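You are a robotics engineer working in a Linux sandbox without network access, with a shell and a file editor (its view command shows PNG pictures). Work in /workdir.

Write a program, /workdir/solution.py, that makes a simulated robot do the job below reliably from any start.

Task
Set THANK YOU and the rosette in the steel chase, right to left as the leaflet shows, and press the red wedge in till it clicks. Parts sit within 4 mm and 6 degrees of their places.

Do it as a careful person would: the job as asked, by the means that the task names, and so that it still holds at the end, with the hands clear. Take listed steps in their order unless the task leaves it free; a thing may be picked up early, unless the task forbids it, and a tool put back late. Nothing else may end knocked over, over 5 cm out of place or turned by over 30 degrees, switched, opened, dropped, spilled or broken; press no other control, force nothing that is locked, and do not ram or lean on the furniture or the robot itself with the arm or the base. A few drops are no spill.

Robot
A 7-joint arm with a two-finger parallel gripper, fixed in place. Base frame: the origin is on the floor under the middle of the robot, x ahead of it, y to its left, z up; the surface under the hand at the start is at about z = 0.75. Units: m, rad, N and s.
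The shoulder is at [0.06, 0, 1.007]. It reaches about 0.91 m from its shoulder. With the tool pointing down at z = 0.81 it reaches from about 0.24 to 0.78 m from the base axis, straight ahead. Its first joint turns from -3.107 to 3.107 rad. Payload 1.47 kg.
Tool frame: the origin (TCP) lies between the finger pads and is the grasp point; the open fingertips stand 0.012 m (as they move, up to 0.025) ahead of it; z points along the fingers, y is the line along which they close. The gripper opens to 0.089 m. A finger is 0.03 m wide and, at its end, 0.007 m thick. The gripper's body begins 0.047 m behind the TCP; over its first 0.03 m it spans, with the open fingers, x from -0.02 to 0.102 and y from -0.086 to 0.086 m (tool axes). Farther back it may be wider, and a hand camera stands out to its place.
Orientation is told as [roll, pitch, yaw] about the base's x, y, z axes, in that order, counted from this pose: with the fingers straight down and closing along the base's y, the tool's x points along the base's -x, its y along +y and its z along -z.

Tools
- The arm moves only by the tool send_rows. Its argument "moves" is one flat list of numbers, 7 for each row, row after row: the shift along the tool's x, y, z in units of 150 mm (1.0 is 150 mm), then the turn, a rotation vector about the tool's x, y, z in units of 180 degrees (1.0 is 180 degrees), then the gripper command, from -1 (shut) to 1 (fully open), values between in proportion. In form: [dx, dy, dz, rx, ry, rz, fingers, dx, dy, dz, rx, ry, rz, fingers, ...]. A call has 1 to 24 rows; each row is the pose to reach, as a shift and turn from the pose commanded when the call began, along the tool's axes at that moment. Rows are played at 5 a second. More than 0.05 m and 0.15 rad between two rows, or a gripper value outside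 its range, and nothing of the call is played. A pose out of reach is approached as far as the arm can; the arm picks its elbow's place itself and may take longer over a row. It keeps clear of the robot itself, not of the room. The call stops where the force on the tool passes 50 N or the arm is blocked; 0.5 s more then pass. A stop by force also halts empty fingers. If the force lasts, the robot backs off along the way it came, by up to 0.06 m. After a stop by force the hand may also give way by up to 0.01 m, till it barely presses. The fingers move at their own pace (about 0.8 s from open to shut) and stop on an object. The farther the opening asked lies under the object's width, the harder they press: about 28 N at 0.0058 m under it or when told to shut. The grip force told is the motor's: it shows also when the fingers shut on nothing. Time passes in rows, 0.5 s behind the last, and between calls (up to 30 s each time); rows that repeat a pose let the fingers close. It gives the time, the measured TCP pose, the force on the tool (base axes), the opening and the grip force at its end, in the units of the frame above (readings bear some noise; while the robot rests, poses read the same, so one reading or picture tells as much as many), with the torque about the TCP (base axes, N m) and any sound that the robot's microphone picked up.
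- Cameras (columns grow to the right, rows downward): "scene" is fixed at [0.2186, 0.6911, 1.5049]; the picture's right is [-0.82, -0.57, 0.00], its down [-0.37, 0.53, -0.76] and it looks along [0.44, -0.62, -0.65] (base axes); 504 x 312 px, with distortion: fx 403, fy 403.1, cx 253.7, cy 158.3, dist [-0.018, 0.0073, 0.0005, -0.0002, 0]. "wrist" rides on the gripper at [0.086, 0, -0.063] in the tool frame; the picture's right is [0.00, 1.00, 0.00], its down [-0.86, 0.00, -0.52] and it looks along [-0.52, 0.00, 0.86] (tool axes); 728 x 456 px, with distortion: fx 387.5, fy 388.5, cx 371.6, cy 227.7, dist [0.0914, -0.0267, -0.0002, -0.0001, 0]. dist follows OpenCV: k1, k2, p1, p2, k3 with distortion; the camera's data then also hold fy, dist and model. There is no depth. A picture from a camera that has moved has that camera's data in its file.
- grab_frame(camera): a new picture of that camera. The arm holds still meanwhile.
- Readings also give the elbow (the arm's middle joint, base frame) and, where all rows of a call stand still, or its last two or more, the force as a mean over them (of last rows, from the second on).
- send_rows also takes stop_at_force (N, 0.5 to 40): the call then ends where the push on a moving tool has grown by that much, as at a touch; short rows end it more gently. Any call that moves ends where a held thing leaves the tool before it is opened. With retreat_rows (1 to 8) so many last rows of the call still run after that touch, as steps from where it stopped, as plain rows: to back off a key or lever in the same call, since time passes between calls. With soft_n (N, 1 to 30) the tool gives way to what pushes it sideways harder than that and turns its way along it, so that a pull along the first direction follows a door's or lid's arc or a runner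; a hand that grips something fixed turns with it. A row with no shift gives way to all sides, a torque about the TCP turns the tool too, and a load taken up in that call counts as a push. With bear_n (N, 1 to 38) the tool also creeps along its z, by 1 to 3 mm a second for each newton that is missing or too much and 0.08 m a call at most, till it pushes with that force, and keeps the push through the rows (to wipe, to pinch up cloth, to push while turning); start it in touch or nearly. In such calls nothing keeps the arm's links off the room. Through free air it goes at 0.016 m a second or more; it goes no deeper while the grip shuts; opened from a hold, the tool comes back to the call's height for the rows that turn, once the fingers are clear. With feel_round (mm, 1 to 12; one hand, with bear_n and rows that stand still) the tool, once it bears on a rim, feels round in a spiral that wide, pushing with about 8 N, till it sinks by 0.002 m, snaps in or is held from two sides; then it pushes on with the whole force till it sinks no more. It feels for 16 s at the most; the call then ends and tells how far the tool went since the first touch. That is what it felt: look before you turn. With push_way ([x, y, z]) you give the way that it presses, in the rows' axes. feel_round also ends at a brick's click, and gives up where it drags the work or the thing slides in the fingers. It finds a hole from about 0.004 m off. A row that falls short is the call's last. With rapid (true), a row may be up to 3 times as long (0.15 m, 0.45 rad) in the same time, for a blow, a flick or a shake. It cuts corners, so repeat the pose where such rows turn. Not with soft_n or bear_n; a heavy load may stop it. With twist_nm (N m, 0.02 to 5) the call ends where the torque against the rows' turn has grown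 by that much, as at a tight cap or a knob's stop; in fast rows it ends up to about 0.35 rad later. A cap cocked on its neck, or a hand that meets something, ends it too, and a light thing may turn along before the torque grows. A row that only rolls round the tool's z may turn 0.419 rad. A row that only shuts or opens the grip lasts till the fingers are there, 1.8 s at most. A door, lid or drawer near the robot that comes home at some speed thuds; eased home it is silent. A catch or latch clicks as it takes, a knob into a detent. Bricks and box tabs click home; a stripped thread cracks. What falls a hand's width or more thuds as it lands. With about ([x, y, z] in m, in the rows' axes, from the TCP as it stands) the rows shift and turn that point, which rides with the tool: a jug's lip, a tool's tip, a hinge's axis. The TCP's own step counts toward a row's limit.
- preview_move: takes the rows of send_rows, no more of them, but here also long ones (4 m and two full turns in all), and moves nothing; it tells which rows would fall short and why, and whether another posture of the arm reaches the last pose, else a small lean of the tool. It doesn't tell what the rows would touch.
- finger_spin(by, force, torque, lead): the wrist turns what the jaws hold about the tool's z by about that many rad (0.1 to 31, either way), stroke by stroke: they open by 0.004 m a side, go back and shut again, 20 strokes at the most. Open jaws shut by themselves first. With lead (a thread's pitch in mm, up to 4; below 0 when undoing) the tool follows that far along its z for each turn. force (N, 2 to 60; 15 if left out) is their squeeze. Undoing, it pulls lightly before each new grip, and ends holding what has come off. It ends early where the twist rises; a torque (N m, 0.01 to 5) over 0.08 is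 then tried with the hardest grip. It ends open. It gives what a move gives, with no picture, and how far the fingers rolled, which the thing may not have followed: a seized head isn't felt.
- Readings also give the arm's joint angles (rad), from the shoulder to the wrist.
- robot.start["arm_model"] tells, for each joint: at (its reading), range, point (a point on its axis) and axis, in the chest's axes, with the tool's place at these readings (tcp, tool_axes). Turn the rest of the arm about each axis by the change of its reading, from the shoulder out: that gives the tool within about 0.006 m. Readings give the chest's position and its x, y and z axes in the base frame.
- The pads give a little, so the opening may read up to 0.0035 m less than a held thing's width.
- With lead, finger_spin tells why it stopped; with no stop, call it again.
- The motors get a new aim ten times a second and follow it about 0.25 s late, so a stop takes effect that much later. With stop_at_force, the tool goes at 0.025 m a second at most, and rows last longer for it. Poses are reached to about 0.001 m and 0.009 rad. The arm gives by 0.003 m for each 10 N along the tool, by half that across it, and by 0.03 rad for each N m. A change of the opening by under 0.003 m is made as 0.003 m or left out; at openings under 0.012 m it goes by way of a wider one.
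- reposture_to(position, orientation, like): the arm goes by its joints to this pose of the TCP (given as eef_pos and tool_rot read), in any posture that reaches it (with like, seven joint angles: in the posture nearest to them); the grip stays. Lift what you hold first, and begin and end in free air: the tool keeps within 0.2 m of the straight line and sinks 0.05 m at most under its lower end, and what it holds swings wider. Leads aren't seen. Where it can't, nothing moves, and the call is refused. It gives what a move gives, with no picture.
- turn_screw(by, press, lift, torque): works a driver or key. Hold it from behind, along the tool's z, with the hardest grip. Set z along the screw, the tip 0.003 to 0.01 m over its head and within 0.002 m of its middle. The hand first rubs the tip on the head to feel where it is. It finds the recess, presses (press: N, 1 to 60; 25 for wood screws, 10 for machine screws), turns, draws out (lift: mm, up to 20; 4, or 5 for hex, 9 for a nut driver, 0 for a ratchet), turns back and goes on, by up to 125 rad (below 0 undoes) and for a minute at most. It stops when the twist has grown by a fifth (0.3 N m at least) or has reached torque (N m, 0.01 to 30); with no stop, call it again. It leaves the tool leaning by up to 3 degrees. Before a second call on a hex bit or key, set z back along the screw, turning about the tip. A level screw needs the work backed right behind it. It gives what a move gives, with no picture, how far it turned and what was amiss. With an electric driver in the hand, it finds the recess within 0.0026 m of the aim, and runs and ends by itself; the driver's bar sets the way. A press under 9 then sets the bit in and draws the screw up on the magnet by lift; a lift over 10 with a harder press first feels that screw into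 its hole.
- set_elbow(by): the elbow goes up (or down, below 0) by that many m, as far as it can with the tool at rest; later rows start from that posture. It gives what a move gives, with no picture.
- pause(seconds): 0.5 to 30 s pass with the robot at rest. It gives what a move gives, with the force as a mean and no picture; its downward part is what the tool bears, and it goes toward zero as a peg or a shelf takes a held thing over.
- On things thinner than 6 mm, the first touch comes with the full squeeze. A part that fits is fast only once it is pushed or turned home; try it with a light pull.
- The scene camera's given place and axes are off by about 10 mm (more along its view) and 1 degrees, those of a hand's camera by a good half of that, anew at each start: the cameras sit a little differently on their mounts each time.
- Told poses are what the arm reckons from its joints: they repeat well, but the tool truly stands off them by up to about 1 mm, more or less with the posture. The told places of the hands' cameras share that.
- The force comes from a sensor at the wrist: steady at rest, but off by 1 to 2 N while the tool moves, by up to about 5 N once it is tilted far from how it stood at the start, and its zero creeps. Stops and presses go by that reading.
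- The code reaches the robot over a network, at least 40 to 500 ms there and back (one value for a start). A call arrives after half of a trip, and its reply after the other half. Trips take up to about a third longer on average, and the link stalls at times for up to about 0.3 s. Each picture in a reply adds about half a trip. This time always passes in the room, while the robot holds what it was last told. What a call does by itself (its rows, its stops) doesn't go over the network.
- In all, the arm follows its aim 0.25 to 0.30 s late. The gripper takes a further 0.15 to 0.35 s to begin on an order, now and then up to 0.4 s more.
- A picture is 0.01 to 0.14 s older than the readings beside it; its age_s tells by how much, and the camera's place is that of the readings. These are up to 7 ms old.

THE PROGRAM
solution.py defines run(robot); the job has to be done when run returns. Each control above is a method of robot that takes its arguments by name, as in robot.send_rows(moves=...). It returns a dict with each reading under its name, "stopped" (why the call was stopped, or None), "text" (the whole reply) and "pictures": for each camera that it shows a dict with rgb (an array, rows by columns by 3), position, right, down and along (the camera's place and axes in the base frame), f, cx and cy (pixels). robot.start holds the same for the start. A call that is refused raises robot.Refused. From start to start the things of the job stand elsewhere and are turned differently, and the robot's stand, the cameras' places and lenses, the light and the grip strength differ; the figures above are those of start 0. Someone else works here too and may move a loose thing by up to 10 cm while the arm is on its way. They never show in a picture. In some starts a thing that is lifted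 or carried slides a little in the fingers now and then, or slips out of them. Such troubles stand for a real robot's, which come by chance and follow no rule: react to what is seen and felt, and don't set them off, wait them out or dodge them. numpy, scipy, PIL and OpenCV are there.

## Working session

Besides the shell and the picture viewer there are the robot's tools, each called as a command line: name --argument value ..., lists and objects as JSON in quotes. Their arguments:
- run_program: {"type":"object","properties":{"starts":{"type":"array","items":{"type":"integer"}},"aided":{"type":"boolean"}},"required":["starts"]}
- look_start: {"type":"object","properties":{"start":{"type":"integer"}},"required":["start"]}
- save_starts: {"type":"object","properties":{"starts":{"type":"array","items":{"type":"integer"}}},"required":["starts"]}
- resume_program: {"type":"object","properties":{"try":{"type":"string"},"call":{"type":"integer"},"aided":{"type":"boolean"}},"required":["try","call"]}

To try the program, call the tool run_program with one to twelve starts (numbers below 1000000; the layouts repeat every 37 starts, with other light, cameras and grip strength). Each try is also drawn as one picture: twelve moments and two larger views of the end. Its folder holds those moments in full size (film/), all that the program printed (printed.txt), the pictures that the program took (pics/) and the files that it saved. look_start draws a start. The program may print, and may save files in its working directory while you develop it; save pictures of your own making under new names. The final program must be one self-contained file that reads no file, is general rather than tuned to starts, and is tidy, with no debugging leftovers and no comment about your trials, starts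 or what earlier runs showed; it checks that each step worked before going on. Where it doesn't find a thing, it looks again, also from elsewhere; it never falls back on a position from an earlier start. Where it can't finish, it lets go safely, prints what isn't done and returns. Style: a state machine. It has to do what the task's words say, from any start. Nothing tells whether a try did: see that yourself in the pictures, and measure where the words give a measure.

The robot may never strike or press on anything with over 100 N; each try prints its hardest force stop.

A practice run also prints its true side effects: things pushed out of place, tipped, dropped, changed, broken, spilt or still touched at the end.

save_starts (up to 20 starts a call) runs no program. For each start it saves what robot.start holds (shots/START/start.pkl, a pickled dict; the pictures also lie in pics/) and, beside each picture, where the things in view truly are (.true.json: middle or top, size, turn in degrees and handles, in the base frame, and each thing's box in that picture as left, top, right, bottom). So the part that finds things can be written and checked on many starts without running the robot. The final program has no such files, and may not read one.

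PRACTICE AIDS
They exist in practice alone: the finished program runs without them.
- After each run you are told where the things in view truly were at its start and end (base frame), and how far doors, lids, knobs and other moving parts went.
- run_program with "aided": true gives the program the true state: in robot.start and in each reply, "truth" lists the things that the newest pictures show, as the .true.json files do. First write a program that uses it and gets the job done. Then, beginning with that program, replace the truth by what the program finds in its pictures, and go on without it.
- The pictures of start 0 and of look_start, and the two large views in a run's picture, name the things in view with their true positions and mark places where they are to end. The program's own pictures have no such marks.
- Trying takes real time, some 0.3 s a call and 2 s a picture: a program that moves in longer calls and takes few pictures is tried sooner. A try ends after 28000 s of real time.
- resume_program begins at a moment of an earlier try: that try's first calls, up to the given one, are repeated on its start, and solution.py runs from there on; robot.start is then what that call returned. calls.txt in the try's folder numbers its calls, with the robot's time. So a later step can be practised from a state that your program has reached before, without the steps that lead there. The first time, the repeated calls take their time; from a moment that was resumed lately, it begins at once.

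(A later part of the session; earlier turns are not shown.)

```bash
cd /workdir; cat src/c_vision.py
```

```text
# ---------------------------------------------------------------- pictures

class Optics:
    """What is learnt about the hand camera: how it sits on its mount, and its colour cast."""

    def __init__(self):
        self.mount = np.zeros(6)
        self.white = np.ones(3, np.float32)
        self.margin = 61


class Picture:
    def __init__(self, data, tool, opening, optics):
        self.raw, self.tool, self.opening, self.optics = data['rgb'], tool, opening, optics
        self.focal = np.array([data['f'], data.get('fy', data['f'])], float)
        self.centre = np.array([data['cx'], data['cy']], float)
        self.dist = np.array(data.get('dist', np.zeros(5)), float)
        left, _, right = np.linalg.svd(np.column_stack([data['right'], data['down'], data['along']]))
        self.told = Pose(left @ right, data['position'])
        self.refresh()

    def refresh(self):
        """Take over the latest calibration."""
        self.camera = self.told * Pose(turn(self.optics.mount[3:]), self.optics.mount[:3])
        self.eye = self.camera.p
        for name in ('rgb', 'clear', 'tones', 'classes'):
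            self.__dict__.pop(name, None)

    def project(self, points):
        local = self.camera.local(points)
        depth = np.maximum(local[..., 2], MM)
        x, y = local[..., 0] / depth, local[..., 1] / depth
        k1, k2, p1, p2 = self.dist[:4]
        r = np.minimum(x * x + y * y, 2.0)
        gain = 1 + r * (k1 + r * k2)
        bent = np.stack([x * gain + 2 * p1 * x * y + p2 * (r + 2 * x * x),
                         y * gain + 2 * p2 * x * y + p1 * (r + 2 * y * y)], -1)
        return bent * self.focal + self.centre

    def slopes(self, points):
        """Pixels per metre as the points move along the base's axes, as (n, 2, 3)."""
        moved = self.project(points[:, None] + np.eye(3) * 1e-5) - self.project(points)[:, None]
        return moved.transpose(0, 2, 1) / 1e-5

    def rays(self, pixels):
        """Directions of pixels in the camera's frame."""
        matrix = np.array([[self.focal[0], 0, self.centre[0]], [0, self.focal[1], self.centre[1]], EZ])
        flat = cv2.undistortPoints(np.reshape(pixels, (-1, 1, 2)).astype(float), matrix, self.dist)[:, 0]
        return unit(np.c_[flat, np.ones(len(flat))])

    @staticmethod
    def read(image, pixels):
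        """The image's values at pixels given as (rows, columns, 2); 0 outside it."""
        return cv2.remap(image, np.clip(pixels, -9, 9999).astype(np.float32), None, cv2.INTER_LINEAR)

    def sample(self, image, points):
        return self.read(image, self.project(points))

    def shows(self, points):
        return self.sample(self.clear, np.reshape(points, (1, -1, 3)))[0] > 0.99

    def silhouette(self, boxes):
        mask = np.zeros(self.raw.shape[:2], np.uint8)
        for corners in self.project(boxes.corners()):
            cv2.fillConvexPoly(mask, cv2.convexHull(np.clip(corners, -9999, 9999).round().astype(np.int32)), 1)
        return mask

    @cached_property
    def rgb(self):
        return cv2.GaussianBlur(self.raw.astype(np.float32), (0, 0), 0.7) / self.optics.white

    @cached_property
    def clear(self):
        """1 where the fingers do not hide the desk."""
        fingers = self.silhouette(hand_boxes(self.opening)[:6].placed(self.tool))
        fingers[[0, -1]] = fingers[:, [0, -1]] = 0
        return 1 - cv2.dilate(fingers, np.ones((self.optics.margin,) * 2, np.uint8)).astype(np.float32)

    @cached_property
    def tones(self):
        """Per pixel: how warm, how pink, and how much warmer than the dark desk."""
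        r, g, b = cv2.split(self.rgb)
        total = r + g + b + 3
        warm, pink = (r - b) / total, (r - 2 * g + b) / total
        brown = (r - b)[(warm > 0.1) & (np.abs(pink) < 0.06) & (self.clear > 0)]
        desk = np.clip(np.percentile(brown, 45), 10, 30) if len(brown) > 1000 else 18
        return warm, pink, (r - b) / np.float32(desk)

    @cached_property
    def classes(self):
        """Evidence from -1 to 1 for bare wood, a stamp's face and red plastic."""
        warm, pink, level = self.tones
        red = ramp(pink, 0.14, 0.24) * ramp(warm, 0.1, 0.2)
        brown = ramp(warm, 0.05, 0.11) * (1 - red)
        pinkish = ramp(pink, 0.012, 0.04)
        wood = brown * (1 - 0.7 * pinkish) * (0.3 + 0.7 * ramp(level, 0.9, 1.9))
        face = brown * (0.15 + 0.85 * pinkish) * (0.5 + 0.5 * ramp(level, 0.4, 1.2))
        return ((2 * np.stack([wood, face, red]) - 1) * self.clear).astype(np.float32)


def plan_view(pictures, layer, points):
    """Mean of one layer of the pictures at the points, and how many pictures show each."""
    seen = [picture.sample(picture.clear, points) > 0.99 for picture in pictures]
    total = sum(picture.sample(layer(picture), points) * mask for picture, mask in zip(pictures, seen))
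    count = np.sum(seen, 0)
    return total / np.maximum(count, 1), count


# ---------------------------------------------------------------- calibration

def matched_rays(pictures, middle):
    """Pairs of rays from two pictures each that meet at one feature on the desk."""
    step, size = 0.8 * MM, 720
    corner = middle - step * size / 2 * (EX + EY)
    plane = lattice(corner, step * EX, step * EY, size, size)
    sift, features = cv2.SIFT_create(1500, contrastThreshold=0.02), []
    for picture in pictures:
        pixels = picture.project(plane)
        grey = picture.read(cv2.cvtColor(picture.raw, cv2.COLOR_RGB2GRAY), pixels)
        usable = cv2.erode((picture.read(picture.clear, pixels) > 0.99).astype(np.uint8), np.ones((13, 13)))
        keys, codes = sift.detectAndCompute(grey, usable)
        if len(keys) > 20:
            places = corner + np.array([(k.pt[0] - 0.25, k.pt[1] - 0.25, 0) for k in keys]) * step
            features.append((picture, places, codes, np.array([k.angle for k in keys]),
                             picture.rays(picture.project(places))))
    pairs = []
    for a, b in itertools.combinations(features, 2):
        for best, second in cv2.BFMatcher().knnMatch(a[2], b[2], k=2):
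            i, j = best.queryIdx, best.trainIdx
            if (best.distance < 0.75 * second.distance and np.linalg.norm(a[1][i] - b[1][j]) < 60 * MM
                    and abs((a[3][i] - b[3][j] + 180) % 360 - 180) < 20):
                pairs.append((a[0].told, b[0].told, a[4][i], b[4][j]))
    return pairs


def calibrate(optics, pictures, middle):
    """Find the camera's true seat from features seen from several sides; middle lies on the desk."""
    pairs = matched_rays(pictures, middle + 4 * MM * EZ)
    if len(pairs) < 80:
        return False
    axes = [np.array([pair[k].R for pair in pairs]) for k in (0, 1)]
    places = [np.array([pair[k].p for pair in pairs]) for k in (0, 1)]
    rays = [np.array([pair[k] for pair in pairs]) for k in (2, 3)]

    def meeting(mount):
        a, b = [(axes[k] @ (rays[k] @ turn(mount[3:]).T)[..., None])[..., 0] for k in (0, 1)]
        eyes = [places[k] + axes[k] @ mount[:3] for k in (0, 1)]
        normal, base = np.cross(a, b), eyes[1] - eyes[0]
        sine = np.linalg.norm(normal, axis=1) + 1e-9
        reach = (np.cross(base, b) * normal).sum(1) / sine ** 2
        miss = (base * normal).sum(1) / sine * 0.25 / np.maximum(reach, 0.05)
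        return miss, eyes[0][:, 2] + a[:, 2] * reach - middle[2], sine

    def errors(mount, on_desk):
        miss, height, sine = meeting(mount)
        return np.r_[miss, (height * sine)[on_desk], mount[:3] * 0.02, mount[3:] * 0.01]

    mount, on_desk = optics.mount, []
    for scale in (3, 1, 0.3, 0.3, 0.3):
        mount = least_squares(errors, mount, args=(on_desk,), loss='cauchy', f_scale=scale * MM,
                              x_scale=[MM] * 3 + [3 * MM] * 3).x
        miss, height, _ = meeting(mount)
        near = height[(np.abs(height) < 6 * MM) & (np.abs(miss) < MM)]
        if scale < 1 and len(near) > 30:
            on_desk = np.flatnonzero(np.abs(height - np.median(near)) < 2 * MM)
    if np.median(np.abs(miss)) > 0.6 * MM:
        return False
    pixels = np.vstack([picture.raw[::4, ::4].reshape(-1, 3) for picture in pictures]).astype(np.float32)
    paper = np.median(pixels[pixels.min(1) > np.percentile(pixels.min(1), 90)], 0)
    optics.mount, optics.white, optics.margin = mount, paper / paper.mean(), 7
    for picture in pictures:
        picture.refresh()
    return True


# ---------------------------------------------------------------- fitting shapes to pictures

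def edge_offsets(picture, edges, pose, reach, cover):
    """Look for each visible edge sample across its edge.

    Gives the rows of the pose's linear equations, the offsets found (m) and their contrasts.
    """
    points = pose.at(edges[:, :3])
    sight = unit(pose.local(picture.eye) - edges[:, :3])
    facing, beyond = (edges[:, 6:9] * sight).sum(1), (edges[:, 9:12] * sight).sum(1)
    marking = ~edges[:, 9:12].any(1)
    keep = np.where(marking, facing > 0.2, (facing > 0) & (beyond <= 0))
    keep &= ~cover.hide(points + (sight * 2 * MM + edges[:, 3:6] * 0.7 * MM) @ pose.R.T, picture.eye)
    keep &= picture.shows(points)
    if not keep.any():
        return np.zeros((0, 6)), np.zeros(0), np.zeros(0)
    edges, points = edges[keep], points[keep]
    pixels, slopes = picture.project(points), picture.slopes(points)
    along = unit((slopes @ (np.cross(edges[:, 6:9], edges[:, 3:6]) @ pose.R.T)[..., None])[..., 0])
    across = along[:, ::-1] * (1, -1)
    pull = (across[:, None] @ slopes)[:, 0]
    sense = np.sign((pull * (edges[:, 3:6] @ pose.R.T)).sum(1))[:, None]
    across, pull = across * sense, pull * sense
    scale = np.linalg.norm(pull, axis=1)
    span = np.maximum(reach * scale, 1.6)
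    steps = np.linspace(-1, 1, 21) * span[:, None]
    line = pixels[:, None] + steps[..., None] * across[:, None]
    change = sum(picture.read(picture.rgb, line + (side * along - across)[:, None])
                 - picture.read(picture.rgb, line + (side * along + across)[:, None]) for side in (-0.8, 0.8)) / 2
    mix = edges[:, 12:15]
    contrast = np.where(mix.any(1)[:, None], (change * mix[:, None]).sum(2), np.linalg.norm(change, axis=2) / 1.7)
    contrast *= picture.read(picture.clear, line + 1.5 * np.sign(steps)[..., None] * across[:, None]) > 0.99
    peak = (contrast[:, 1:-1] >= contrast[:, :-2]) & (contrast[:, 1:-1] > contrast[:, 2:])
    merit = np.sqrt(np.maximum(contrast[:, 1:-1], 0)) * peak * (1 - 0.5 * np.linspace(-0.9, 0.9, 19) ** 2)
    rows, best = np.arange(len(points)), merit.argmax(1) + 1
    before, top, after = (contrast[rows, best + k] for k in (-1, 0, 1))
    fine = np.clip((before - after) / np.minimum(2 * (before - 2 * top + after), -1e-6), -0.5, 0.5)
    offset = (steps[rows, best] + fine * span / 10) / scale
    way = pull / scale[:, None]
    return np.c_[way, np.cross(points - pose.p, way)], offset, top * (merit.max(1) > 0)


def fit_edges(pictures, edges, pose, reaches, cover=lambda pose: NOTHING, freedom=np.eye(6), firmness=(5, 20)):
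    """Move a pose until its edges lie on those in the pictures.

    reaches are the search ranges (mm) of the passes, freedom's columns the motions allowed, and
    firmness how far (mm, degrees) the given pose may be off. Also gives the share of edges found.
    """
    start, support = pose, 0.0
    prior = np.diag(1 / np.repeat([firmness[0] * MM, firmness[1] * DEG], 3) ** 2)
    for reach in np.array(reaches) * MM:
        found = [edge_offsets(picture, edges, pose, reach, cover(pose)) for picture in pictures]
        rows, offset, contrast = (np.concatenate(part) for part in zip(*found))
        if len(offset) < 10:
            return pose, 0.0
        drift = np.r_[pose.p - start.p, turn_of(pose.R @ start.R.T)]
        strength, step = ramp(contrast, 2, 12), np.zeros(6)
        for _ in range(4):
            weight = strength / (1 + ((offset - rows @ step) / (0.3 * reach)) ** 2) ** 2 / MM ** 2
            normal = freedom.T @ (rows.T @ (rows * weight[:, None]) + prior) @ freedom
            step = freedom @ np.linalg.solve(normal, freedom.T @ (rows.T @ (weight * offset) - prior @ drift))
        pose = Pose(turn(step[3:]) @ pose.R, pose.p + step[:3])
        support = np.mean(ramp(contrast, 2, 6) * np.exp(-((offset - rows @ step) / (0.8 * MM)) ** 2))
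    return pose, support


ON_DESK = np.eye(6)[:, [0, 1, 5]]


class Region:
    """The pictures' colour evidence round one place, to rate many poses of a shape at once."""

    def __init__(self, pictures, middle, taken=NOTHING):
        self.middle, self.views = middle, []
        for picture in pictures:
            to_eye = picture.eye - middle
            axis = unit(-to_eye)
            right = unit(np.cross(axis, picture.camera.R[:, 1]))
            axes = np.array([right, np.cross(axis, right), axis])
            pixels = picture.project(lattice(middle - 40 * MM * (axes[0] + axes[1]), axes[0] * MM, axes[1] * MM, 81, 81))
            free = 1 - picture.silhouette(taken).astype(np.float32)
            layers = np.stack([picture.read(layer, pixels) for layer in picture.classes])
            layers = np.minimum(layers, 2 * picture.read(free, pixels) - 0.1)
            layers = np.stack([cv2.GaussianBlur(layer, (0, 0), 1.0) for layer in layers])
            self.views.append((axes.astype(np.float32), np.float32(np.linalg.norm(to_eye)), layers.ravel()))

    def rate(self, shape, turns, places):
        """Area (mm^2, mean over the pictures) that each pose explains, less what speaks against it."""
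        points, normals, area = shape.skin[:, :3].T, shape.skin[:, 3:6].T, shape.skin[:, 6]
        layer = shape.skin[:, 7].astype(np.int32) * 81 * 81
        turns, shifts = turns.astype(np.float32), (places - self.middle).astype(np.float32)
        total = 0
        for axes, distance, layers in self.views:
            local = axes @ turns
            seen = (local.reshape(-1, 3) @ points).reshape(len(turns), 3, -1) + (shifts @ axes.T)[..., None]
            zoom = distance * 1000 / (distance + seen[:, 2])
            column, row = (np.clip(seen[:, k] * zoom + 40.5, 0, 80).astype(np.int32) for k in (0, 1))
            total += (layers[layer + row * 81 + column] * np.maximum(-local[:, 2] @ normals, 0)) @ area
        return total / len(self.views)

    def search(self, shape):
        """The best few poses of the shape here, out of all its turns."""
        random = np.random.default_rng(0)
        turns = np.concatenate([Rotation.random(1000, random).as_matrix()]
                               + [turn(EZ * k * 10 * DEG) @ QUARTER_TURNS for k in range(9)])
        places = np.tile(self.middle, (len(turns), 1))
        rates = self.rate(shape, turns, places)
        for keep, tries, passes, shift, angle in ((90, 4, 3, 2.5, 9), (30, 6, 4, 1.5, 6), (8, 16, 6, 0.7, 3)):
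            order = np.argsort(-rates)[:keep]
            turns, places, rates = turns[order], places[order], rates[order]
            for _ in range(passes):
                spins = Rotation.from_rotvec(random.normal(0, angle * DEG / 1.5, (keep * tries, 3))).as_matrix()
                new_turns = spins @ np.repeat(turns, tries, 0)
                new_places = np.repeat(places, tries, 0) + random.normal(0, shift * MM / 1.5, (keep * tries, 3))
                new_rates = self.rate(shape, new_turns, new_places)
                best = new_rates.reshape(keep, tries).argmax(1) + np.arange(keep) * tries
                better = new_rates[best] > rates
                best = best[better]
                turns[better], places[better], rates[better] = new_turns[best], new_places[best], new_rates[best]
        poses = []
        for k in np.argsort(-rates):
            pose = Pose(turns[k], places[k])
            if all(pose.apart(other * Pose(twin))[1] > 15 * DEG for other in poses for twin in shape.twins):
                poses.append(pose)
        return poses[:3]


def face_views(pictures, pose, margin, cover=NOTHING):
    """Flat views of a letter block's face, each with a weight for how well it is seen."""
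    size = 47 + 2 * margin
    corner = np.array([-GLYPH_STEP * (size // 2)] * 2 + [11.6 * MM])
    face = pose.at(lattice(corner, EX * GLYPH_STEP, EY * GLYPH_STEP, size, size))
    probes = pose.at([(x * MM, y * MM, 13 * MM) for x in (-6, 0, 6) for y in (-8, 0, 8)])
    views = []
    for picture in pictures:
        sight = picture.eye - probes[4]
        slant = unit(sight) @ pose.R[:, 2]
        if slant > 0.22 and picture.shows(probes).all() and cover.hide(probes, picture.eye).sum() < 2:
            views.append((picture.sample(picture.rgb, face) @ BRIGHT.astype(np.float32),
                          slant * 0.3 / np.linalg.norm(sight)))
    return views


def glyph_inset(shape):
    inset = max(0, round(23.5 - (shape.half[0] - MM) / GLYPH_STEP))
    return slice(1, -1), slice(inset, 47 - inset)


def glyph_match(pictures, shape, pose, cover=NOTHING):
    """Correlation of the face with the shape's glyph, and how well the face is seen."""
    views, window = face_views(pictures, pose, 0, cover), glyph_inset(shape)
    if not views:
        return 0.0, 0.0
    matches = [cv2.matchTemplate(view[window], shape.glyph[window], cv2.TM_CCOEFF_NORMED)[0, 0] for view, _ in views]
    weights = np.array([weight for _, weight in views])
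    return float(np.average(matches, weights=weights ** 2)), weights.max()


def glyph_guesses(pictures, pose, names, cover):
    """The letters and poses that suit the face of a roughly placed block, best first."""
    guesses = []
    for angle in (quarter * 90 + nudge for quarter in range(4) for nudge in (-7, 0, 7)):
        turned = pose * Pose(turn(EZ * angle * DEG))
        views = sorted(face_views(pictures, turned, 8, cover), key=lambda view: -view[1])[:3]
        if not views:
            continue
        merged = sum(view * np.float32(weight / (view.std() + 1)) for view, weight in views)
        for name in names:
            shape = shape_of(name)
            window = glyph_inset(shape)
            match = cv2.matchTemplate(merged[:, window[1].start:window[1].stop + 16][1:-1], shape.glyph[window],
                                      cv2.TM_CCOEFF_NORMED)
            _, best, _, (column, row) = cv2.minMaxLoc(match)
            shift = Pose(p=np.array([column - 8, row - 8, 0]) * GLYPH_STEP)
            guesses.append((best, name, round(angle / 90) % (2 if name in TWO_WAY else 4), turned * shift))
    distinct = {}
    for best, name, quarter, guess in sorted(guesses, key=lambda guess: -guess[0]):
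        distinct.setdefault((name, quarter), (best, name, guess))
    return list(distinct.values())


@dataclass(eq=False)
class Part:
    """A part as last seen; sure is False for a letter block whose face has not been read."""
    name: str
    pose: Pose
    merit: float = 0.0
    sure: bool = True

    @property
    def shape(self):
        return shape_of(self.name)

    @property
    def boxes(self):
        return self.shape.boxes.placed(self.pose)

    @property
    def upright(self):
        return max((self.pose.R @ twin)[2, 2] for twin in self.shape.twins) > np.cos(8 * DEG)


def fit_part(pictures, shape, pose, cover, reaches=(2.5, 2, 1.5, 1.2), plain=False, **options):
    own = Boxes(shape.boxes.R, shape.boxes.middle, shape.boxes.half - 1.2 * MM)
    return fit_edges(pictures, shape.plain_edges if plain else shape.edges, pose, reaches,
                     lambda now: cover + own.placed(now), **options)
```

```bash
cd /workdir; cat src/d_find.py
```

```text
# ---------------------------------------------------------------- finding things

PLAN_CORNER = np.array([0.26, -0.44])
PLAN_SIZE = np.array([0.64, 0.96])


def plan_lattice(height, step):
    """Points over the whole work area; columns run along x and rows along y."""
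    columns, rows = (PLAN_SIZE / step).round().astype(int)
    return lattice(np.r_[PLAN_CORNER, height], step * EX, step * EY, columns, rows)


def level_pose(place, angle):
    return Pose(turn(EZ * angle), place)


def heading(pose):
    return bearing(pose.R[:, 0])


def find_board(pictures):
    """The grey-green type board, with x pointing away from the robot."""
    points = plan_lattice(DESK + BOARD_TOP, 2 * MM)
    green, _ = plan_view(pictures, lambda picture: ramp(-picture.tones[1], 0.015, 0.035)
                         * (picture.tones[0] < 0.04), points)
    mask = cv2.morphologyEx((green > 0.5).astype(np.uint8), cv2.MORPH_OPEN, np.ones((3, 3)))
    mask = cv2.morphologyEx(mask, cv2.MORPH_CLOSE, np.ones((5, 5)))
    count, labels, stats, _ = cv2.connectedComponentsWithStats(mask)
    for label in sorted(range(1, count), key=lambda k: -stats[k, cv2.CC_STAT_AREA])[:3]:
        (x, y), size, angle = cv2.minAreaRect((points[labels == label][:, :2] / MM).astype(np.float32))
        if size[0] > size[1]:
            size, angle = size[::-1], angle + 90
        if abs(size[0] - 176) < 40 and abs(size[1] - 264) < 40:
            return level_pose((x * MM, y * MM, DESK), ((angle + 90) % 180 - 90) * DEG)
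    return None


def find_back_edge(pictures, board):
    """Where the things behind the board begin: a frame on their front line, with x pointing into them."""
    points = board.at(lattice(np.array([94, -120, 10]) * MM, EX * MM, EY * 2 * MM, 70, 120))
    light, count = plan_view(pictures, lambda picture: ramp(picture.tones[2], 1.1, 1.6), points)
    best = (0.12, 103 * MM, 0.0)
    for slope in np.arange(-8, 8.1, 0.5) * DEG:
        shear = np.array([[1, 2 * slope, -120 * slope], [0, 1, 0]])
        strips = cv2.warpAffine(light.astype(np.float32), shear, (70, 120), flags=cv2.WARP_INVERSE_MAP + 1,
                                borderMode=cv2.BORDER_REPLICATE)
        profile = np.median(strips, 0)
        rise = (profile[4:] - profile[:-4]) * (np.maximum.accumulate(profile)[:-4] < 0.3)
        best = max(best, (rise.max(), (96 + rise.argmax()) * MM, slope))
    return board * level_pose((best[1], 0, 0), -best[2])


def chase_pattern(angle, step):
    """What the chase looks like from above: grey rails, red marks and bare desk round it."""
    local = level_pose((0, 0, 0), angle).local(lattice(-140 * MM * (EX + EY), step * EX, step * EY, 141, 141))
    x, y = local[..., 0] / MM, np.abs(local[..., 1]) / MM
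    inside = (np.abs(x) < 123) & (y < 30)
    pattern = 1.0 * (inside & ((y > 13) | (np.abs(x) > 112)))
    pattern[(np.abs(x + 100.5) < 9) & (np.abs(y - 21) < 6)] = 3
    border = (np.abs(x) < 133) & (y < 42) & ~inside
    pattern[border] = -pattern.sum() / border.sum()
    return (pattern / pattern[inside].sum()).astype(np.float32)


def fit_chase(pictures, pose, cover, reaches):
    """The chase's pose, and the lesser of the shares found of its rails' edges and of its marks."""
    pose, support = fit_edges(pictures, CHASE_EDGES, pose, reaches, lambda _: cover, ON_DESK, (10, 5))
    marks = CHASE_EDGES[CHASE_EDGES[:, 12:].any(1)]
    found = [edge_offsets(picture, marks, pose, 2 * MM, cover) for picture in pictures]
    offset, contrast = (np.concatenate([each[k] for each in found]) for k in (1, 2))
    if len(offset) > 15:
        support = min(support, np.mean((np.abs(offset) < 1.5 * MM) & (contrast > 4)))
    return pose, support


def find_chase(pictures):
    step = 2 * MM
    points = plan_lattice(DESK + CHASE_TOP, step)
    look, _ = plan_view(pictures, lambda picture: 1 - 2 * ramp(picture.tones[0], 0.01, 0.06)
                        + 3 * ramp(picture.tones[1], 0.08, 0.16), points)
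    look = np.pad(look.astype(np.float32), 70)
    guesses = []
    for angle in np.arange(0, 360, 4) * DEG:
        _, best, _, (column, row) = cv2.minMaxLoc(cv2.matchTemplate(look, chase_pattern(angle, step), cv2.TM_CCORR))
        guesses.append((best, angle, points[row, column] - CHASE_TOP * EZ))
    fits = [fit_chase(pictures, level_pose(place, angle), NOTHING, (6, 5, 3, 2, 1.5))
            for _, angle, place in sorted(guesses, key=lambda guess: -guess[0])[:4]]
    pose, support = max(fits, key=lambda fit: fit[1])
    return pose if support > 0.3 else None


def solid_places(pictures, evidence, allowed):
    """Places that look like the inside of a part from every side, the likeliest first."""
    blurred = {picture: cv2.GaussianBlur(evidence(picture), (0, 0), 1.5) for picture in pictures}
    layers = []
    for height in np.array([7, 12, 17, 22, 30]) * MM:
        points = plan_lattice(DESK + height, 2 * MM)
        mean, count = plan_view(pictures, blurred.get, points)
        layers.append(cv2.blur(np.where((count >= 2) & allowed(points), mean, -1).astype(np.float32), (6, 6)))
    best, level = np.max(layers, 0), np.argmax(layers, 0)
    places = []
    while best.max() > 0.05 and len(places) < 32:
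        row, column = np.unravel_index(best.argmax(), best.shape)
        places.append(np.r_[points[row, column, :2] - MM, DESK + (7, 12, 17, 22, 30)[level[row, column]] * MM])
        cv2.circle(best, (int(column), int(row)), 8, -1, -1)
    return places


def boxes_of(parts):
    return sum((part.boxes for part in parts), NOTHING)


def rate_part(pictures, name, pose, cover):
    """Fit a named part, and rate it by its edges and, if it shows, by its face."""
    shape = shape_of(name)
    pose, support = fit_part(pictures, shape, pose, cover)
    if name not in GLYPHS:
        return Part(name, pose, support)
    match, seen = glyph_match(pictures, shape, pose, cover)
    match += 0.1 * (name == 'rosette')
    return Part(name, pose, match + 0.3 * support) if match > 0.7 and seen > 0.3 else Part(name, pose, 0.0, False)


def read_block(pictures, region, names, cover):
    """The letter block here, if its face can be read."""
    readings = []
    for rough in region.search(shape_of('block')):
        pose, _ = fit_part(pictures, shape_of('block'), rough, cover, (3, 2.5))
        for match, name, guess in glyph_guesses(pictures, pose, names, cover)[:3]:
            if match > 0.4:
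                readings.append(rate_part(pictures, name, guess, cover))
        if any(reading.merit > 1.05 for reading in readings):
            break
    best = max(readings, key=lambda reading: reading.merit, default=None)
    return best if best and best.sure else None


def explained(region, shape, pose):
    """Share of a shape's silhouette that has its colours, from -1 to 1."""
    return region.rate(shape, pose.R[None], pose.p[None])[0] / (shape.skin[:, 6].sum() / 4)


def fit_plain(pictures, region, name, cover):
    """The best fit of the blank or the wedge here."""
    shape = shape_of(name)
    fits = [rate_part(pictures, name, rough, cover) for rough in region.search(shape)]
    for fit in fits:
        fit.merit = fit.merit + 0.3 * explained(region, shape, fit.pose)
    return max(fits, key=lambda fit: fit.merit)


def rim_evidence(pictures, shape, pose, cover):
    """How well a thin band of rubber round the face, and no bare wood on it, shows in the pictures."""
    x, y = shape.half[:2]
    normals = np.repeat([EX, -EX, EY, -EY, EZ], 5, 0)
    along = np.tile(np.linspace(-0.7, 0.7, 5), 5)[:, None]
    rim = normals * (x, y, 0) + np.abs(normals[:, [1, 0, 2]]) * (x, y, 0) * along + 11.2 * MM * EZ
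    rim[20:] += along[20:] * (x, y, 0)
    total = 0.0
    for picture in pictures:
        slant = np.maximum(normals @ unit(pose.local(picture.eye)), 0)
        slant *= picture.shows(pose.at(rim)) & ~cover.hide(pose.at(rim + normals * MM), picture.eye)
        pink = [picture.sample(picture.tones[1], pose.at(rim - depth * MM * EZ)[None])[0] for depth in (0, 4)]
        band = np.r_[(pink[0] - pink[1])[:20], pink[0][20:] - 0.025]
        total += slant @ np.clip(band, -0.06, 0.06) / 0.06 / 5
    return total / len(pictures)


def fit_unread(pictures, region, names, cover):
    """The best fit here of one of the named letter blocks, going by its outline and rubber rim alone."""
    fits = []
    for rough in region.search(shape_of('block'))[:2]:
        turned = [rough * Pose(quarter) for quarter in QUARTER_TURNS]
        turned.sort(key=lambda pose: -rim_evidence(pictures, shape_of('block'), pose, cover))
        for name, pose in itertools.product(names, turned[:8]):
            shape = shape_of(name)
            plain = shape.edges[shape.edges[:, 12] == WARM[0]]
            pose, support = fit_edges(pictures, plain, pose, (3, 2, 1.5, 1.2), lambda _: cover)
            merit = support + 0.3 * explained(region, shape, pose) + 0.3 * rim_evidence(pictures, shape, pose, cover)
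            fits.append(Part(name, pose, merit, False))
    return max(fits, key=lambda fit: fit.merit)


def find_parts(pictures, allowed, known, fixed):
    """All parts in the pictures apart from the known ones; fixed are other things that hide them."""
    parts = list(known)

    def wanted(names):
        return [name for name in names if all(part.name != name or not part.sure for part in parts)]

    def studies(places):
        for place in places:
            seeing = [picture for picture in pictures if picture.shows(place)[0]]
            if len(seeing) >= 2 and all(np.linalg.norm((part.pose.p - place)[:2]) > 13 * MM for part in parts):
                near = boxes_of(part for part in parts if np.linalg.norm(part.pose.p - place) < 90 * MM)
                yield seeing, Region(seeing, place, near), near + fixed

    def fits_in(part):
        return (wanted([part.name]) and part.boxes.lowest() > DESK - 4 * MM and allowed(part.pose.p)
                and part.boxes.gap(boxes_of(parts)) > -4 * MM)

    def take_best(fits, least):
        best = max(filter(fits_in, fits), key=lambda fit: fit.merit, default=None)
        if best and best.merit > least:
            parts.append(best)

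    places = solid_places(pictures, lambda picture: picture.classes[:2].max(0), allowed)
    readings = []
    for seeing, region, cover in studies(places):
        if wanted(GLYPHS):
            readings += filter(None, [read_block(seeing, region, wanted(GLYPHS), cover)])
            take_best(readings, 1.15)
    for _ in readings:
        take_best(readings, 0.95)
    if wanted(['wedge']):
        red = solid_places(pictures, lambda picture: picture.classes[RED_CLASS], allowed)[:5]
        take_best([fit_plain(seeing, region, 'wedge', cover) for seeing, region, cover in studies(red)], 0.6)
    if wanted(['blank']):
        take_best([fit_plain(seeing, region, 'blank', cover) for seeing, region, cover in studies(places)], 0.55)
    letters = [name for name in LINE if name in GLYPHS]
    for seeing, region, cover in studies(places):
        if len(wanted(letters)) > sum(not part.sure for part in parts):
            take_best([fit_unread(seeing, region, wanted(letters), cover)], 0.55)
    return parts[len(known):]


def fit_again(pictures, part, cover, **options):
    """The part where these pictures show it near its last pose, or None."""
    pose, support = fit_part(pictures, part.shape, part.pose, cover, (4, 3, 2, 1.5, 1.2), not part.sure, **options)
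    if part.sure and part.name in GLYPHS:
        match, seen = glyph_match(pictures, part.shape, pose, cover)
        upturned, _ = glyph_match(pictures, part.shape, pose * level_pose((0, 0, 0), np.pi), cover)
        if seen > 0.6 and (match < 0.65 or (upturned > match and part.name not in TWO_WAY)):
            return None
    return replace(part, pose=pose, merit=support) if support > 0.5 else None


def fit_held(picture, part):
    """The part in the fingers, where it can slide and pivot but not turn out of line with them."""
    axes = picture.tool.R
    freedom = np.zeros((6, 4))
    freedom[:3, :3], freedom[3:, 3] = np.eye(3), axes[:, 1]
    best = None
    for pivot, slide, drop in itertools.product((0, -12, 12, -25, 25), (0, -4, 4), (0, 5)):
        guess = Pose(turn(axes[:, 1] * pivot * DEG) @ part.pose.R, part.pose.p + axes @ (slide, 0, drop) * MM)
        fit = fit_again([picture], replace(part, pose=guess), NOTHING, freedom=freedom)
        if fit and (best is None or fit.merit > best.merit + 0.03):
            best = fit
        if best and best.merit > 0.85:
            break
    return best
```

```bash
cd /workdir; cat src/e_arm.py src/f_plan.py
```

```text
# ---------------------------------------------------------------- the arm

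def tool_pose(readings):
    return Pose(Rotation.from_euler('xyz', readings['tool_rot']).as_matrix() @ TOOL_DOWN, readings['eef_pos'])


def tool_axes(yaw, pitch=0.0):
    """The hand with its camera towards the heading yaw, and that side raised by pitch."""
    return turn(EZ * (yaw + np.pi)) @ turn(EY * pitch) @ TOOL_DOWN


def viewpoint(target, distance, yaw, pitch):
    """The tool pose that puts the target in the middle of the hand camera's picture."""
    axes = tool_axes(yaw, pitch)
    return Pose(axes, target - axes @ (CAMERA_PLACE + distance * CAMERA_AXIS))


class Chain:
    """The arm's kinematics."""

    def __init__(self, start):
        model, chest = start['arm_model'], Pose(np.transpose(start['chest axes']), start['chest position'])
        self.rest, self.limits = np.array(model['at']), np.transpose(model['range'])
        self.points, self.axes = chest.at(model['point']), unit(np.array(model['axis']) @ chest.R.T)
        self.tool = Pose(tool_pose(start).R, chest.at(model['tcp']))

    def forward(self, joints):
        """The tool's pose and its Jacobian."""
        R, p, points, axes = np.eye(3), np.zeros(3), [], []
        for point, axis, angle in zip(self.points, self.axes, joints - self.rest):
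            points.append(R @ point + p)
            axes.append(R @ axis)
            R = R @ turn(axis * angle)
            p = points[-1] - R @ point
        pose = Pose(R, p) * self.tool
        return pose, np.vstack([np.cross(axes, pose.p - np.array(points)).T, np.transpose(axes)])

    def solve(self, pose):
        """Joint angles for the pose, with the elbow up and clear of the joints' ends, or None."""
        joints = np.array([bearing(pose.p), 0.4, 0, 1.9, 0, 0.8, 0])
        twist = self.forward(joints)[0].R.T @ pose.R
        joints[6] = np.arctan2(twist[1, 0] - twist[0, 1], twist[0, 0] + twist[1, 1])
        for _ in range(25):
            now, jacobian = self.forward(joints)
            error = np.r_[pose.p - now.p, turn_of(pose.R @ now.R.T), -joints[2]]
            if np.abs(error).max() < 5e-4:
                joints[6] = wrapped(joints[6])
                inside = (joints > self.limits[0] + 0.1) & (joints < self.limits[1] - 0.1)
                return joints if inside.all() and joints[3] > 0.65 and joints[5] > 0.15 else None
            jacobian = np.vstack([jacobian, np.eye(7)[2]])
            step = np.linalg.solve(jacobian.T @ jacobian + 1e-5 * np.eye(7), jacobian.T @ error)
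            joints += step * min(1, 0.5 / np.abs(step).max())
        return None


class Arm:
    """Moves and readings. aim is the commanded pose, which the tool follows within a dead band."""

    def __init__(self, robot):
        self.robot, self.chain, self.optics = robot, Chain(robot.start), Optics()
        self.asked = FULL_OPENING
        self.note(robot.start)

    def note(self, reply, aim=None):
        """Keep a reply's readings; False if the call was stopped."""
        self.reply, self.tool, self.opening = reply, tool_pose(reply), reply['grip_width']
        self.joints, self.force = np.array(reply['joint angles']), np.array(reply['contact_force'])
        distance, angle = aim.apart(self.tool) if aim else (1, 1)
        self.aim = aim.towards(self.tool, 0.25) if distance < 2.5 * MM and angle < 0.025 else self.tool
        return not reply.get('stopped')

    def play(self, poses, **options):
        """Go through the poses, one in each row."""
        for first in range(0, len(poses), 20):
            start, batch = self.aim, poses[first:first + 20]
            steps = [start.inverse() * pose for pose in batch]
            rows = [np.r_[step.p / 0.15, turn_of(step.R) / np.pi, self.asked / FULL_OPENING * 2 - 1] for step in steps]
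            reply, aim = self.robot.send_rows(moves=np.ravel(rows).tolist(), **options), batch[-1]
            if reply['stopped']:
                way = unit(aim.p - start.p)
                aim = start.shifted(way * (way @ (reply['eef_pos'] - start.p))) if 'line' in reply['stopped'] else None
            if not self.note(reply, aim):
                return False
        return True

    def follow(self, poses, stride=40 * MM, **options):
        """Go straight from pose to pose."""
        rows = []
        for start, end in zip([self.aim] + poses, poses):
            distance, angle = start.apart(end)
            count = int(max(distance / stride, angle / 0.14)) + 1
            rows += [start.towards(end, step / count) for step in range(1, count + 1)]
        return self.play(rows, **options)

    def line(self, goal, stride=20 * MM, **options):
        return self.follow([goal], stride, **options)

    def shift(self, vector, **options):
        return self.line(self.aim.shifted(vector), **options)

    def settle(self, goal, good):
        """Come to the goal afresh from near by, until the dead band leaves the tool in a good pose."""
        for attempt in range(12):
            if good(self.tool) and self.aim.apart(goal)[0] < 0.4 * MM:
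                break
            side = np.cos(2.4 * attempt)
            away = goal * Pose(turn(np.array([0.01, 0, 0.02]) * side), np.array([0, 2.5 * side, -2]) * MM)
            if not self.play([away, goal, goal]):
                return False
        return True

    def grip(self, opening):
        self.asked = float(np.clip(opening, 0, FULL_OPENING))
        return self.play([self.aim])

    def swing(self, start, goal, joints):
        """Poses along a straight way, with the hand turning as it does on the way to these joint angles."""
        count = int(max(np.linalg.norm(goal.p - start.p) / (38 * MM), np.abs(joints - self.joints).max() / 0.11)) + 1
        shares = np.arange(count + 1) / count
        turns = [self.chain.forward(self.joints + (joints - self.joints) * share)[0].R for share in shares]
        first, last = turn_of(start.R @ turns[0].T), turn_of(goal.R @ turns[-1].T)
        return [Pose(turn(first + (last - first) * share) @ axes, start.p + (goal.p - start.p) * share)
                for share, axes in zip(shares, turns)]

    def reposture(self, goal, joints):
        angles = Rotation.from_matrix(goal.R @ TOOL_DOWN).as_euler('xyz')
        return self.note(self.robot.reposture_to(position=goal.p.tolist(), orientation=angles.tolist(),
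                                                 like=joints.tolist()))

    def pause(self, seconds=0.5):
        self.note(self.robot.pause(seconds=seconds), self.aim)

    def picture(self):
        data = self.robot.grab_frame(camera='wrist')['pictures']['wrist']
        return Picture(data, self.tool, self.opening, self.optics)


# ---------------------------------------------------------------- the bench

CARRY_HEIGHT = 55 * MM
LEAD_IN = 6 * MM
RELEASE_HEIGHT = 1.5 * MM
RELEASE_PLAY = 4 * MM


def place_of(name):
    """A part's pose in the chase's frame, once it is set."""
    half = shape_of(name).half
    before = sum(WIDTH[other] + 0.2 for other in LINE[:LINE.index(name)]) * MM
    x = (LINE_START - before + LINE_END) / 2 if name == 'wedge' else LINE_START - before - half[0]
    return Pose(p=(x, 0, CHASE_FLOOR + half[2]))


class Bench:
    """Where everything was last seen."""

    def __init__(self):
        self.board = self.back = self.chase = None
        self.parts = []

    def cover(self, but=None):
        """What may hide a part."""
        chase = CHASE_BOXES[:4].placed(self.chase) if self.chase else NOTHING
        return chase + boxes_of(part for part in self.parts if part is not but)

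    def surroundings(self):
        return BESIDE_BOXES.placed(self.board) + BEHIND_BOXES.placed(self.back) if self.board else NOTHING

    def obstacles(self, but=None):
        return (self.cover(but) + self.surroundings() + BOARD_BOXES.placed(self.board)
                + DESK_BOX.placed(Pose(p=DESK * EZ)))

    def in_front(self, points):
        """Which points lie on the open part of the desk."""
        return (self.back.local(points)[..., 0] < 0) & (self.board.local(points)[..., 1] > -310 * MM)

    def aloft(self, pose, boxes):
        """The pose, raised until the boxes that ride with it pass over everything."""
        pose = pose.shifted(EZ * max(0, DESK + CARRY_HEIGHT - boxes.placed(pose).lowest()))
        lifts = np.arange(30)[:, None] * 8 * MM * EZ
        free = boxes.placed(pose).gaps(self.surroundings(), lifts).min((0, 1), initial=1) > 3 * MM
        return pose.shifted(lifts[free.argmax()])

    def named(self, name):
        return next((part for part in self.parts if part.name == name and part.sure), None)

    def is_set(self, part):
        if not part or not part.sure or part.name not in LINE:
            return False
        place = self.chase * place_of(part.name)
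        angle = min(place.apart(part.pose * Pose(twin))[1] for twin in part.shape.twins)
        above = 8 * MM if part.name == 'wedge' else 3 * MM
        return (np.abs(place.local(part.pose.p)) < (2.8 * MM, 2.5 * MM, above)).all() and angle < 7 * DEG

    def next_name(self):
        return next((name for name in LINE if not self.is_set(self.named(name))), None)

    def move_chase(self, pose):
        """Take a new pose of the chase, and with it of the parts that are set."""
        for part in filter(self.is_set, self.parts):
            part.pose = pose * self.chase.inverse() * part.pose
        self.chase = pose

    def in_the_way(self, part):
        """Loose parts that take up room needed to set this one."""
        x, y = part.shape.half[:2] / MM
        lead = 0 if part.name == 'wedge' else LEAD_IN / MM + 2
        slot = Boxes.of((-x - lead, x - 2, -y, y, -20, 60)).placed(self.chase * place_of(part.name))
        earlier = LINE[:LINE.index(part.name) + 1]
        return [other for other in self.parts
                if not (other.sure and other.name in earlier) and other.boxes.gap(slot) < 0]

    def free_spots(self, part):
        """Places on the bare desk with room all round, those nearest to the part first."""
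        spots = lattice(np.array([0.33, -0.35, DESK]), 25 * MM * EX, 25 * MM * EY, 9, 38).reshape(-1, 3)
        spots = spots[self.in_front(spots) & (self.board.local(spots)[:, 0] < -180 * MM)]
        room = Boxes.of((-12, 12, -12, 12, 1, 30)).gaps(self.obstacles(part), spots)[0, :-1].min(0)
        cost = np.linalg.norm(spots - part.pose.p, axis=1) + 2 * np.abs(np.hypot(*spots[:, :2].T) - 0.47)
        order = np.argsort(cost - 3 * np.minimum(room, 70 * MM))
        return spots[order[room[order] > 35 * MM]]


# ---------------------------------------------------------------- planning a move

DEPTHS = np.arange(-9, 10.1, 1.0) * MM
OFFSETS = np.arange(-12, 12.1, 1.5) * MM
SIDES = np.vstack([np.eye(3), -np.eye(3)])


@dataclass
class Move:
    """How to take a part: grasp is the tool's pose in the part's frame, and goal the part's next pose."""
    part: Part
    grasp: Pose
    width: float
    opening: float
    cost: float
    goal: Pose = None
    sets: bool = False


def pitch_of(axes, up):
    """By how much a hand with these axes has its camera's side raised."""
    return np.arctan2(up @ axes[:, 0], -up @ axes[:, 2])


def approaches(part):
    """The hand's axes, in the part's frame, for each way to come at it from above."""
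    up = part.pose.R[2]
    for y, step in itertools.product(SIDES, range(48)):
        z = turn(y * step * 7.5 * DEG) @ np.roll(y, 1)
        axes = np.column_stack([np.cross(y, z), y, z])
        if abs(up @ y) < 0.62 and -32 * DEG < pitch_of(axes, up) < 40 * DEG and not (part.name == 'wedge' and y[2]):
            yield axes


def holds(shape, axes):
    """For each width at which the pads can meet the shape: the TCP's places and how poor each hold is."""
    x, y, z = axes.T
    points = lattice(-18.25 * MM * (x + z), x * MM, z * MM, 37, 37).reshape(-1, 3)
    inside = (np.abs(points[:, None] - shape.boxes.middle) < shape.boxes.half).all(2)
    widths = (inside * 2 * (shape.boxes.half @ np.abs(y))).max(1)
    places = DEPTHS[:, None, None] * z + OFFSETS[:, None] * x - TIP_AHEAD * z

    def under_pads(weights, margin):
        return ((points @ z < DEPTHS[:, None] + margin) * weights
                @ (np.abs(points @ x - OFFSETS[:, None]) < FINGER_HALF_WIDTH + margin).T)

    for width in np.unique(widths[widths > 0]):
        area = under_pads(1.0 * (widths == width), 0)
        fair = (area > 70) & (under_pads(1.0 * (widths > width), 2 * MM) == 0)
        if fair.any():
            yield width, places[fair], (600 / (area + 60) + np.abs(OFFSETS) / (15 * MM))[fair]


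def room_for(hand, axes, places, obstacles):
    """The hand's least distance from the obstacles, for each place of its TCP."""
    turned = hand.placed(Pose(axes))
    near = turned.gaps(obstacles, places.mean(0)[None])[..., 0] < 30 * MM
    return turned[near.any(1)].gaps(obstacles[near.any(0)], places).min((0, 1), initial=1)


class Planner:
    def __init__(self, bench, chain):
        self.bench, self.chain = bench, chain

    def moves(self, part, up, around_goal, pitches, least):
        """Grasps that are free where the part is and where it is to go; up and around_goal are in its frame."""
        around = self.bench.obstacles(self.original(part)).placed(part.pose.inverse())
        for axes in approaches(part):
            pitch, tilt = pitch_of(axes, up), np.arccos(min(1, -part.pose.R[2] @ axes[:, 2]))
            if abs(up @ axes[:, 1]) > 0.1 or not pitches[0] * DEG < pitch < pitches[1] * DEG:
                continue
            for width, places, costs in holds(part.shape, axes):
                then = room_for(hand_boxes(width + 2 * RELEASE_PLAY, width - 3 * MM), axes, places, around_goal)
                for play in (4.5 * MM, 2 * MM):
                    now = room_for(hand_boxes(width + 2 * play, width), axes, places, around)
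                    total = (costs + 3 * ramp(-now, -4 * MM, 0) + 2 * ramp(-then, -2.5 * MM, 0) + (play < 3 * MM)
                             + (tilt / (22 * DEG)) ** 2 + abs(pitch) / (10 * DEG))
                    total[(now < least) | (then < MM)] = np.inf
                    best = total.argmin()
                    if np.isfinite(total[best]):
                        yield Move(part, Pose(axes, places[best]), width, width + 2 * play, total[best])

    def original(self, part):
        return getattr(part, 'stands_for', part)

    def reaches(self, move, pose):
        """Whether the arm gets to the part at this pose, and can lift it from there."""
        tool = pose * move.grasp
        load = hand_boxes(move.opening) + move.part.shape.boxes.placed(move.grasp.inverse())
        return all(self.chain.solve(each) is not None for each in (self.bench.aloft(tool, load), tool))

    def to_set(self, part, least):
        """A move from where the part is straight into its place."""
        if not part.sure or part.name not in LINE:
            return None
        moves = []
        for twin in part.shape.twins:
            goal = self.bench.chase * place_of(part.name) * Pose(twin)
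            earlier = boxes_of(filter(None, map(self.bench.named, LINE[:LINE.index(part.name)])))
            around = (CHASE_BOXES.placed(self.bench.chase) + earlier).placed(goal.shifted(RELEASE_HEIGHT * EZ).inverse())
            moves += [replace(move, goal=goal, sets=True) for move in self.moves(part, twin[2], around, (-16, 16), least)
                      if abs(move.grasp.R[1, 1]) > 0.9]
        return next((move for move in sorted(moves, key=lambda move: move.cost)
                     if self.reaches(move, part.pose) and self.reaches(move, move.goal)), None)

    def to_park(self, part, ups, least, promising=lambda parked: True):
        """A move that puts the part down on free desk, with one of the given sides up."""
        moves = []
        for up in ups:
            height = np.abs(up) @ part.shape.half
            desk = DESK_BOX.placed(Pose(next(axes for axes in QUARTER_TURNS if axes[:, 2] @ up > 0.9), -up * height))
            moves += [(move, up, height) for move in self.moves(part, up, desk, (-16, 69), least)]
        spots, obstacles, hopeless = self.bench.free_spots(part), self.bench.obstacles(self.original(part)), set()
        for move, up, height in sorted(moves, key=lambda entry: entry[0].cost):
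            pitch = pitch_of(move.grasp.R, up)
            kind = (round(pitch / DEG), tuple(up), tuple(move.grasp.R[:, 1].round()))
            if kind in hopeless or not self.reaches(move, part.pose):
                continue
            hopeless.add(kind)
            hand, refused = hand_boxes(move.width + 2 * RELEASE_PLAY), 0
            for spot, aside in itertools.product(spots, np.array([75, -75, 100, -100, 45, -45]) * DEG):
                goal = Pose(tool_axes(bearing(spot) + aside, pitch) @ move.grasp.R.T, spot + height * EZ)
                if hand.placed(goal * move.grasp).gap(obstacles[:-1]) > 10 * MM and self.reaches(move, goal):
                    parked = replace(part, pose=goal)
                    parked.stands_for = self.original(part)
                    if promising(parked):
                        return replace(move, goal=goal)
                    refused += 1
                    if refused > 8:
                        break
        return None

    def to_stand(self, part, least):
        return self.to_park(part, {tuple(twin[2]): twin[2] for twin in part.shape.twins}.values(), least)

    def to_lay(self, part, least):
        """A move to a side on which the part can be stood up by the next."""
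        return self.to_park(part, SIDES[[0, 1, 3, 4]], least, lambda parked: self.to_stand(parked, 2 * MM))

    def to_clear(self, part, least):
        return self.to_park(part, SIDES, least)

    def next_move(self, part, settable):
        """The best move that brings the part nearer to its place, or frees it."""
        ways = [self.to_set] * settable + [self.to_stand, self.to_lay, self.to_clear]
        for least, way in itertools.product((1.5 * MM, 0), ways):
            move = way(part, least)
            if move:
                return move
        neighbours = [other for other in self.bench.parts if other is not part and not self.bench.is_set(other)
                      and other.boxes.gap(part.boxes) < 25 * MM and not (other.sure and other.name in SPARES)]
        for other in sorted(neighbours, key=lambda other: other.boxes.gap(part.boxes)):
            move = self.next_move_aside(other)
            if move:
                return move
        return self.to_clear(part, -2 * MM)

    def next_move_aside(self, part):
        return self.to_stand(part, MM) or self.to_clear(part, 0)
```

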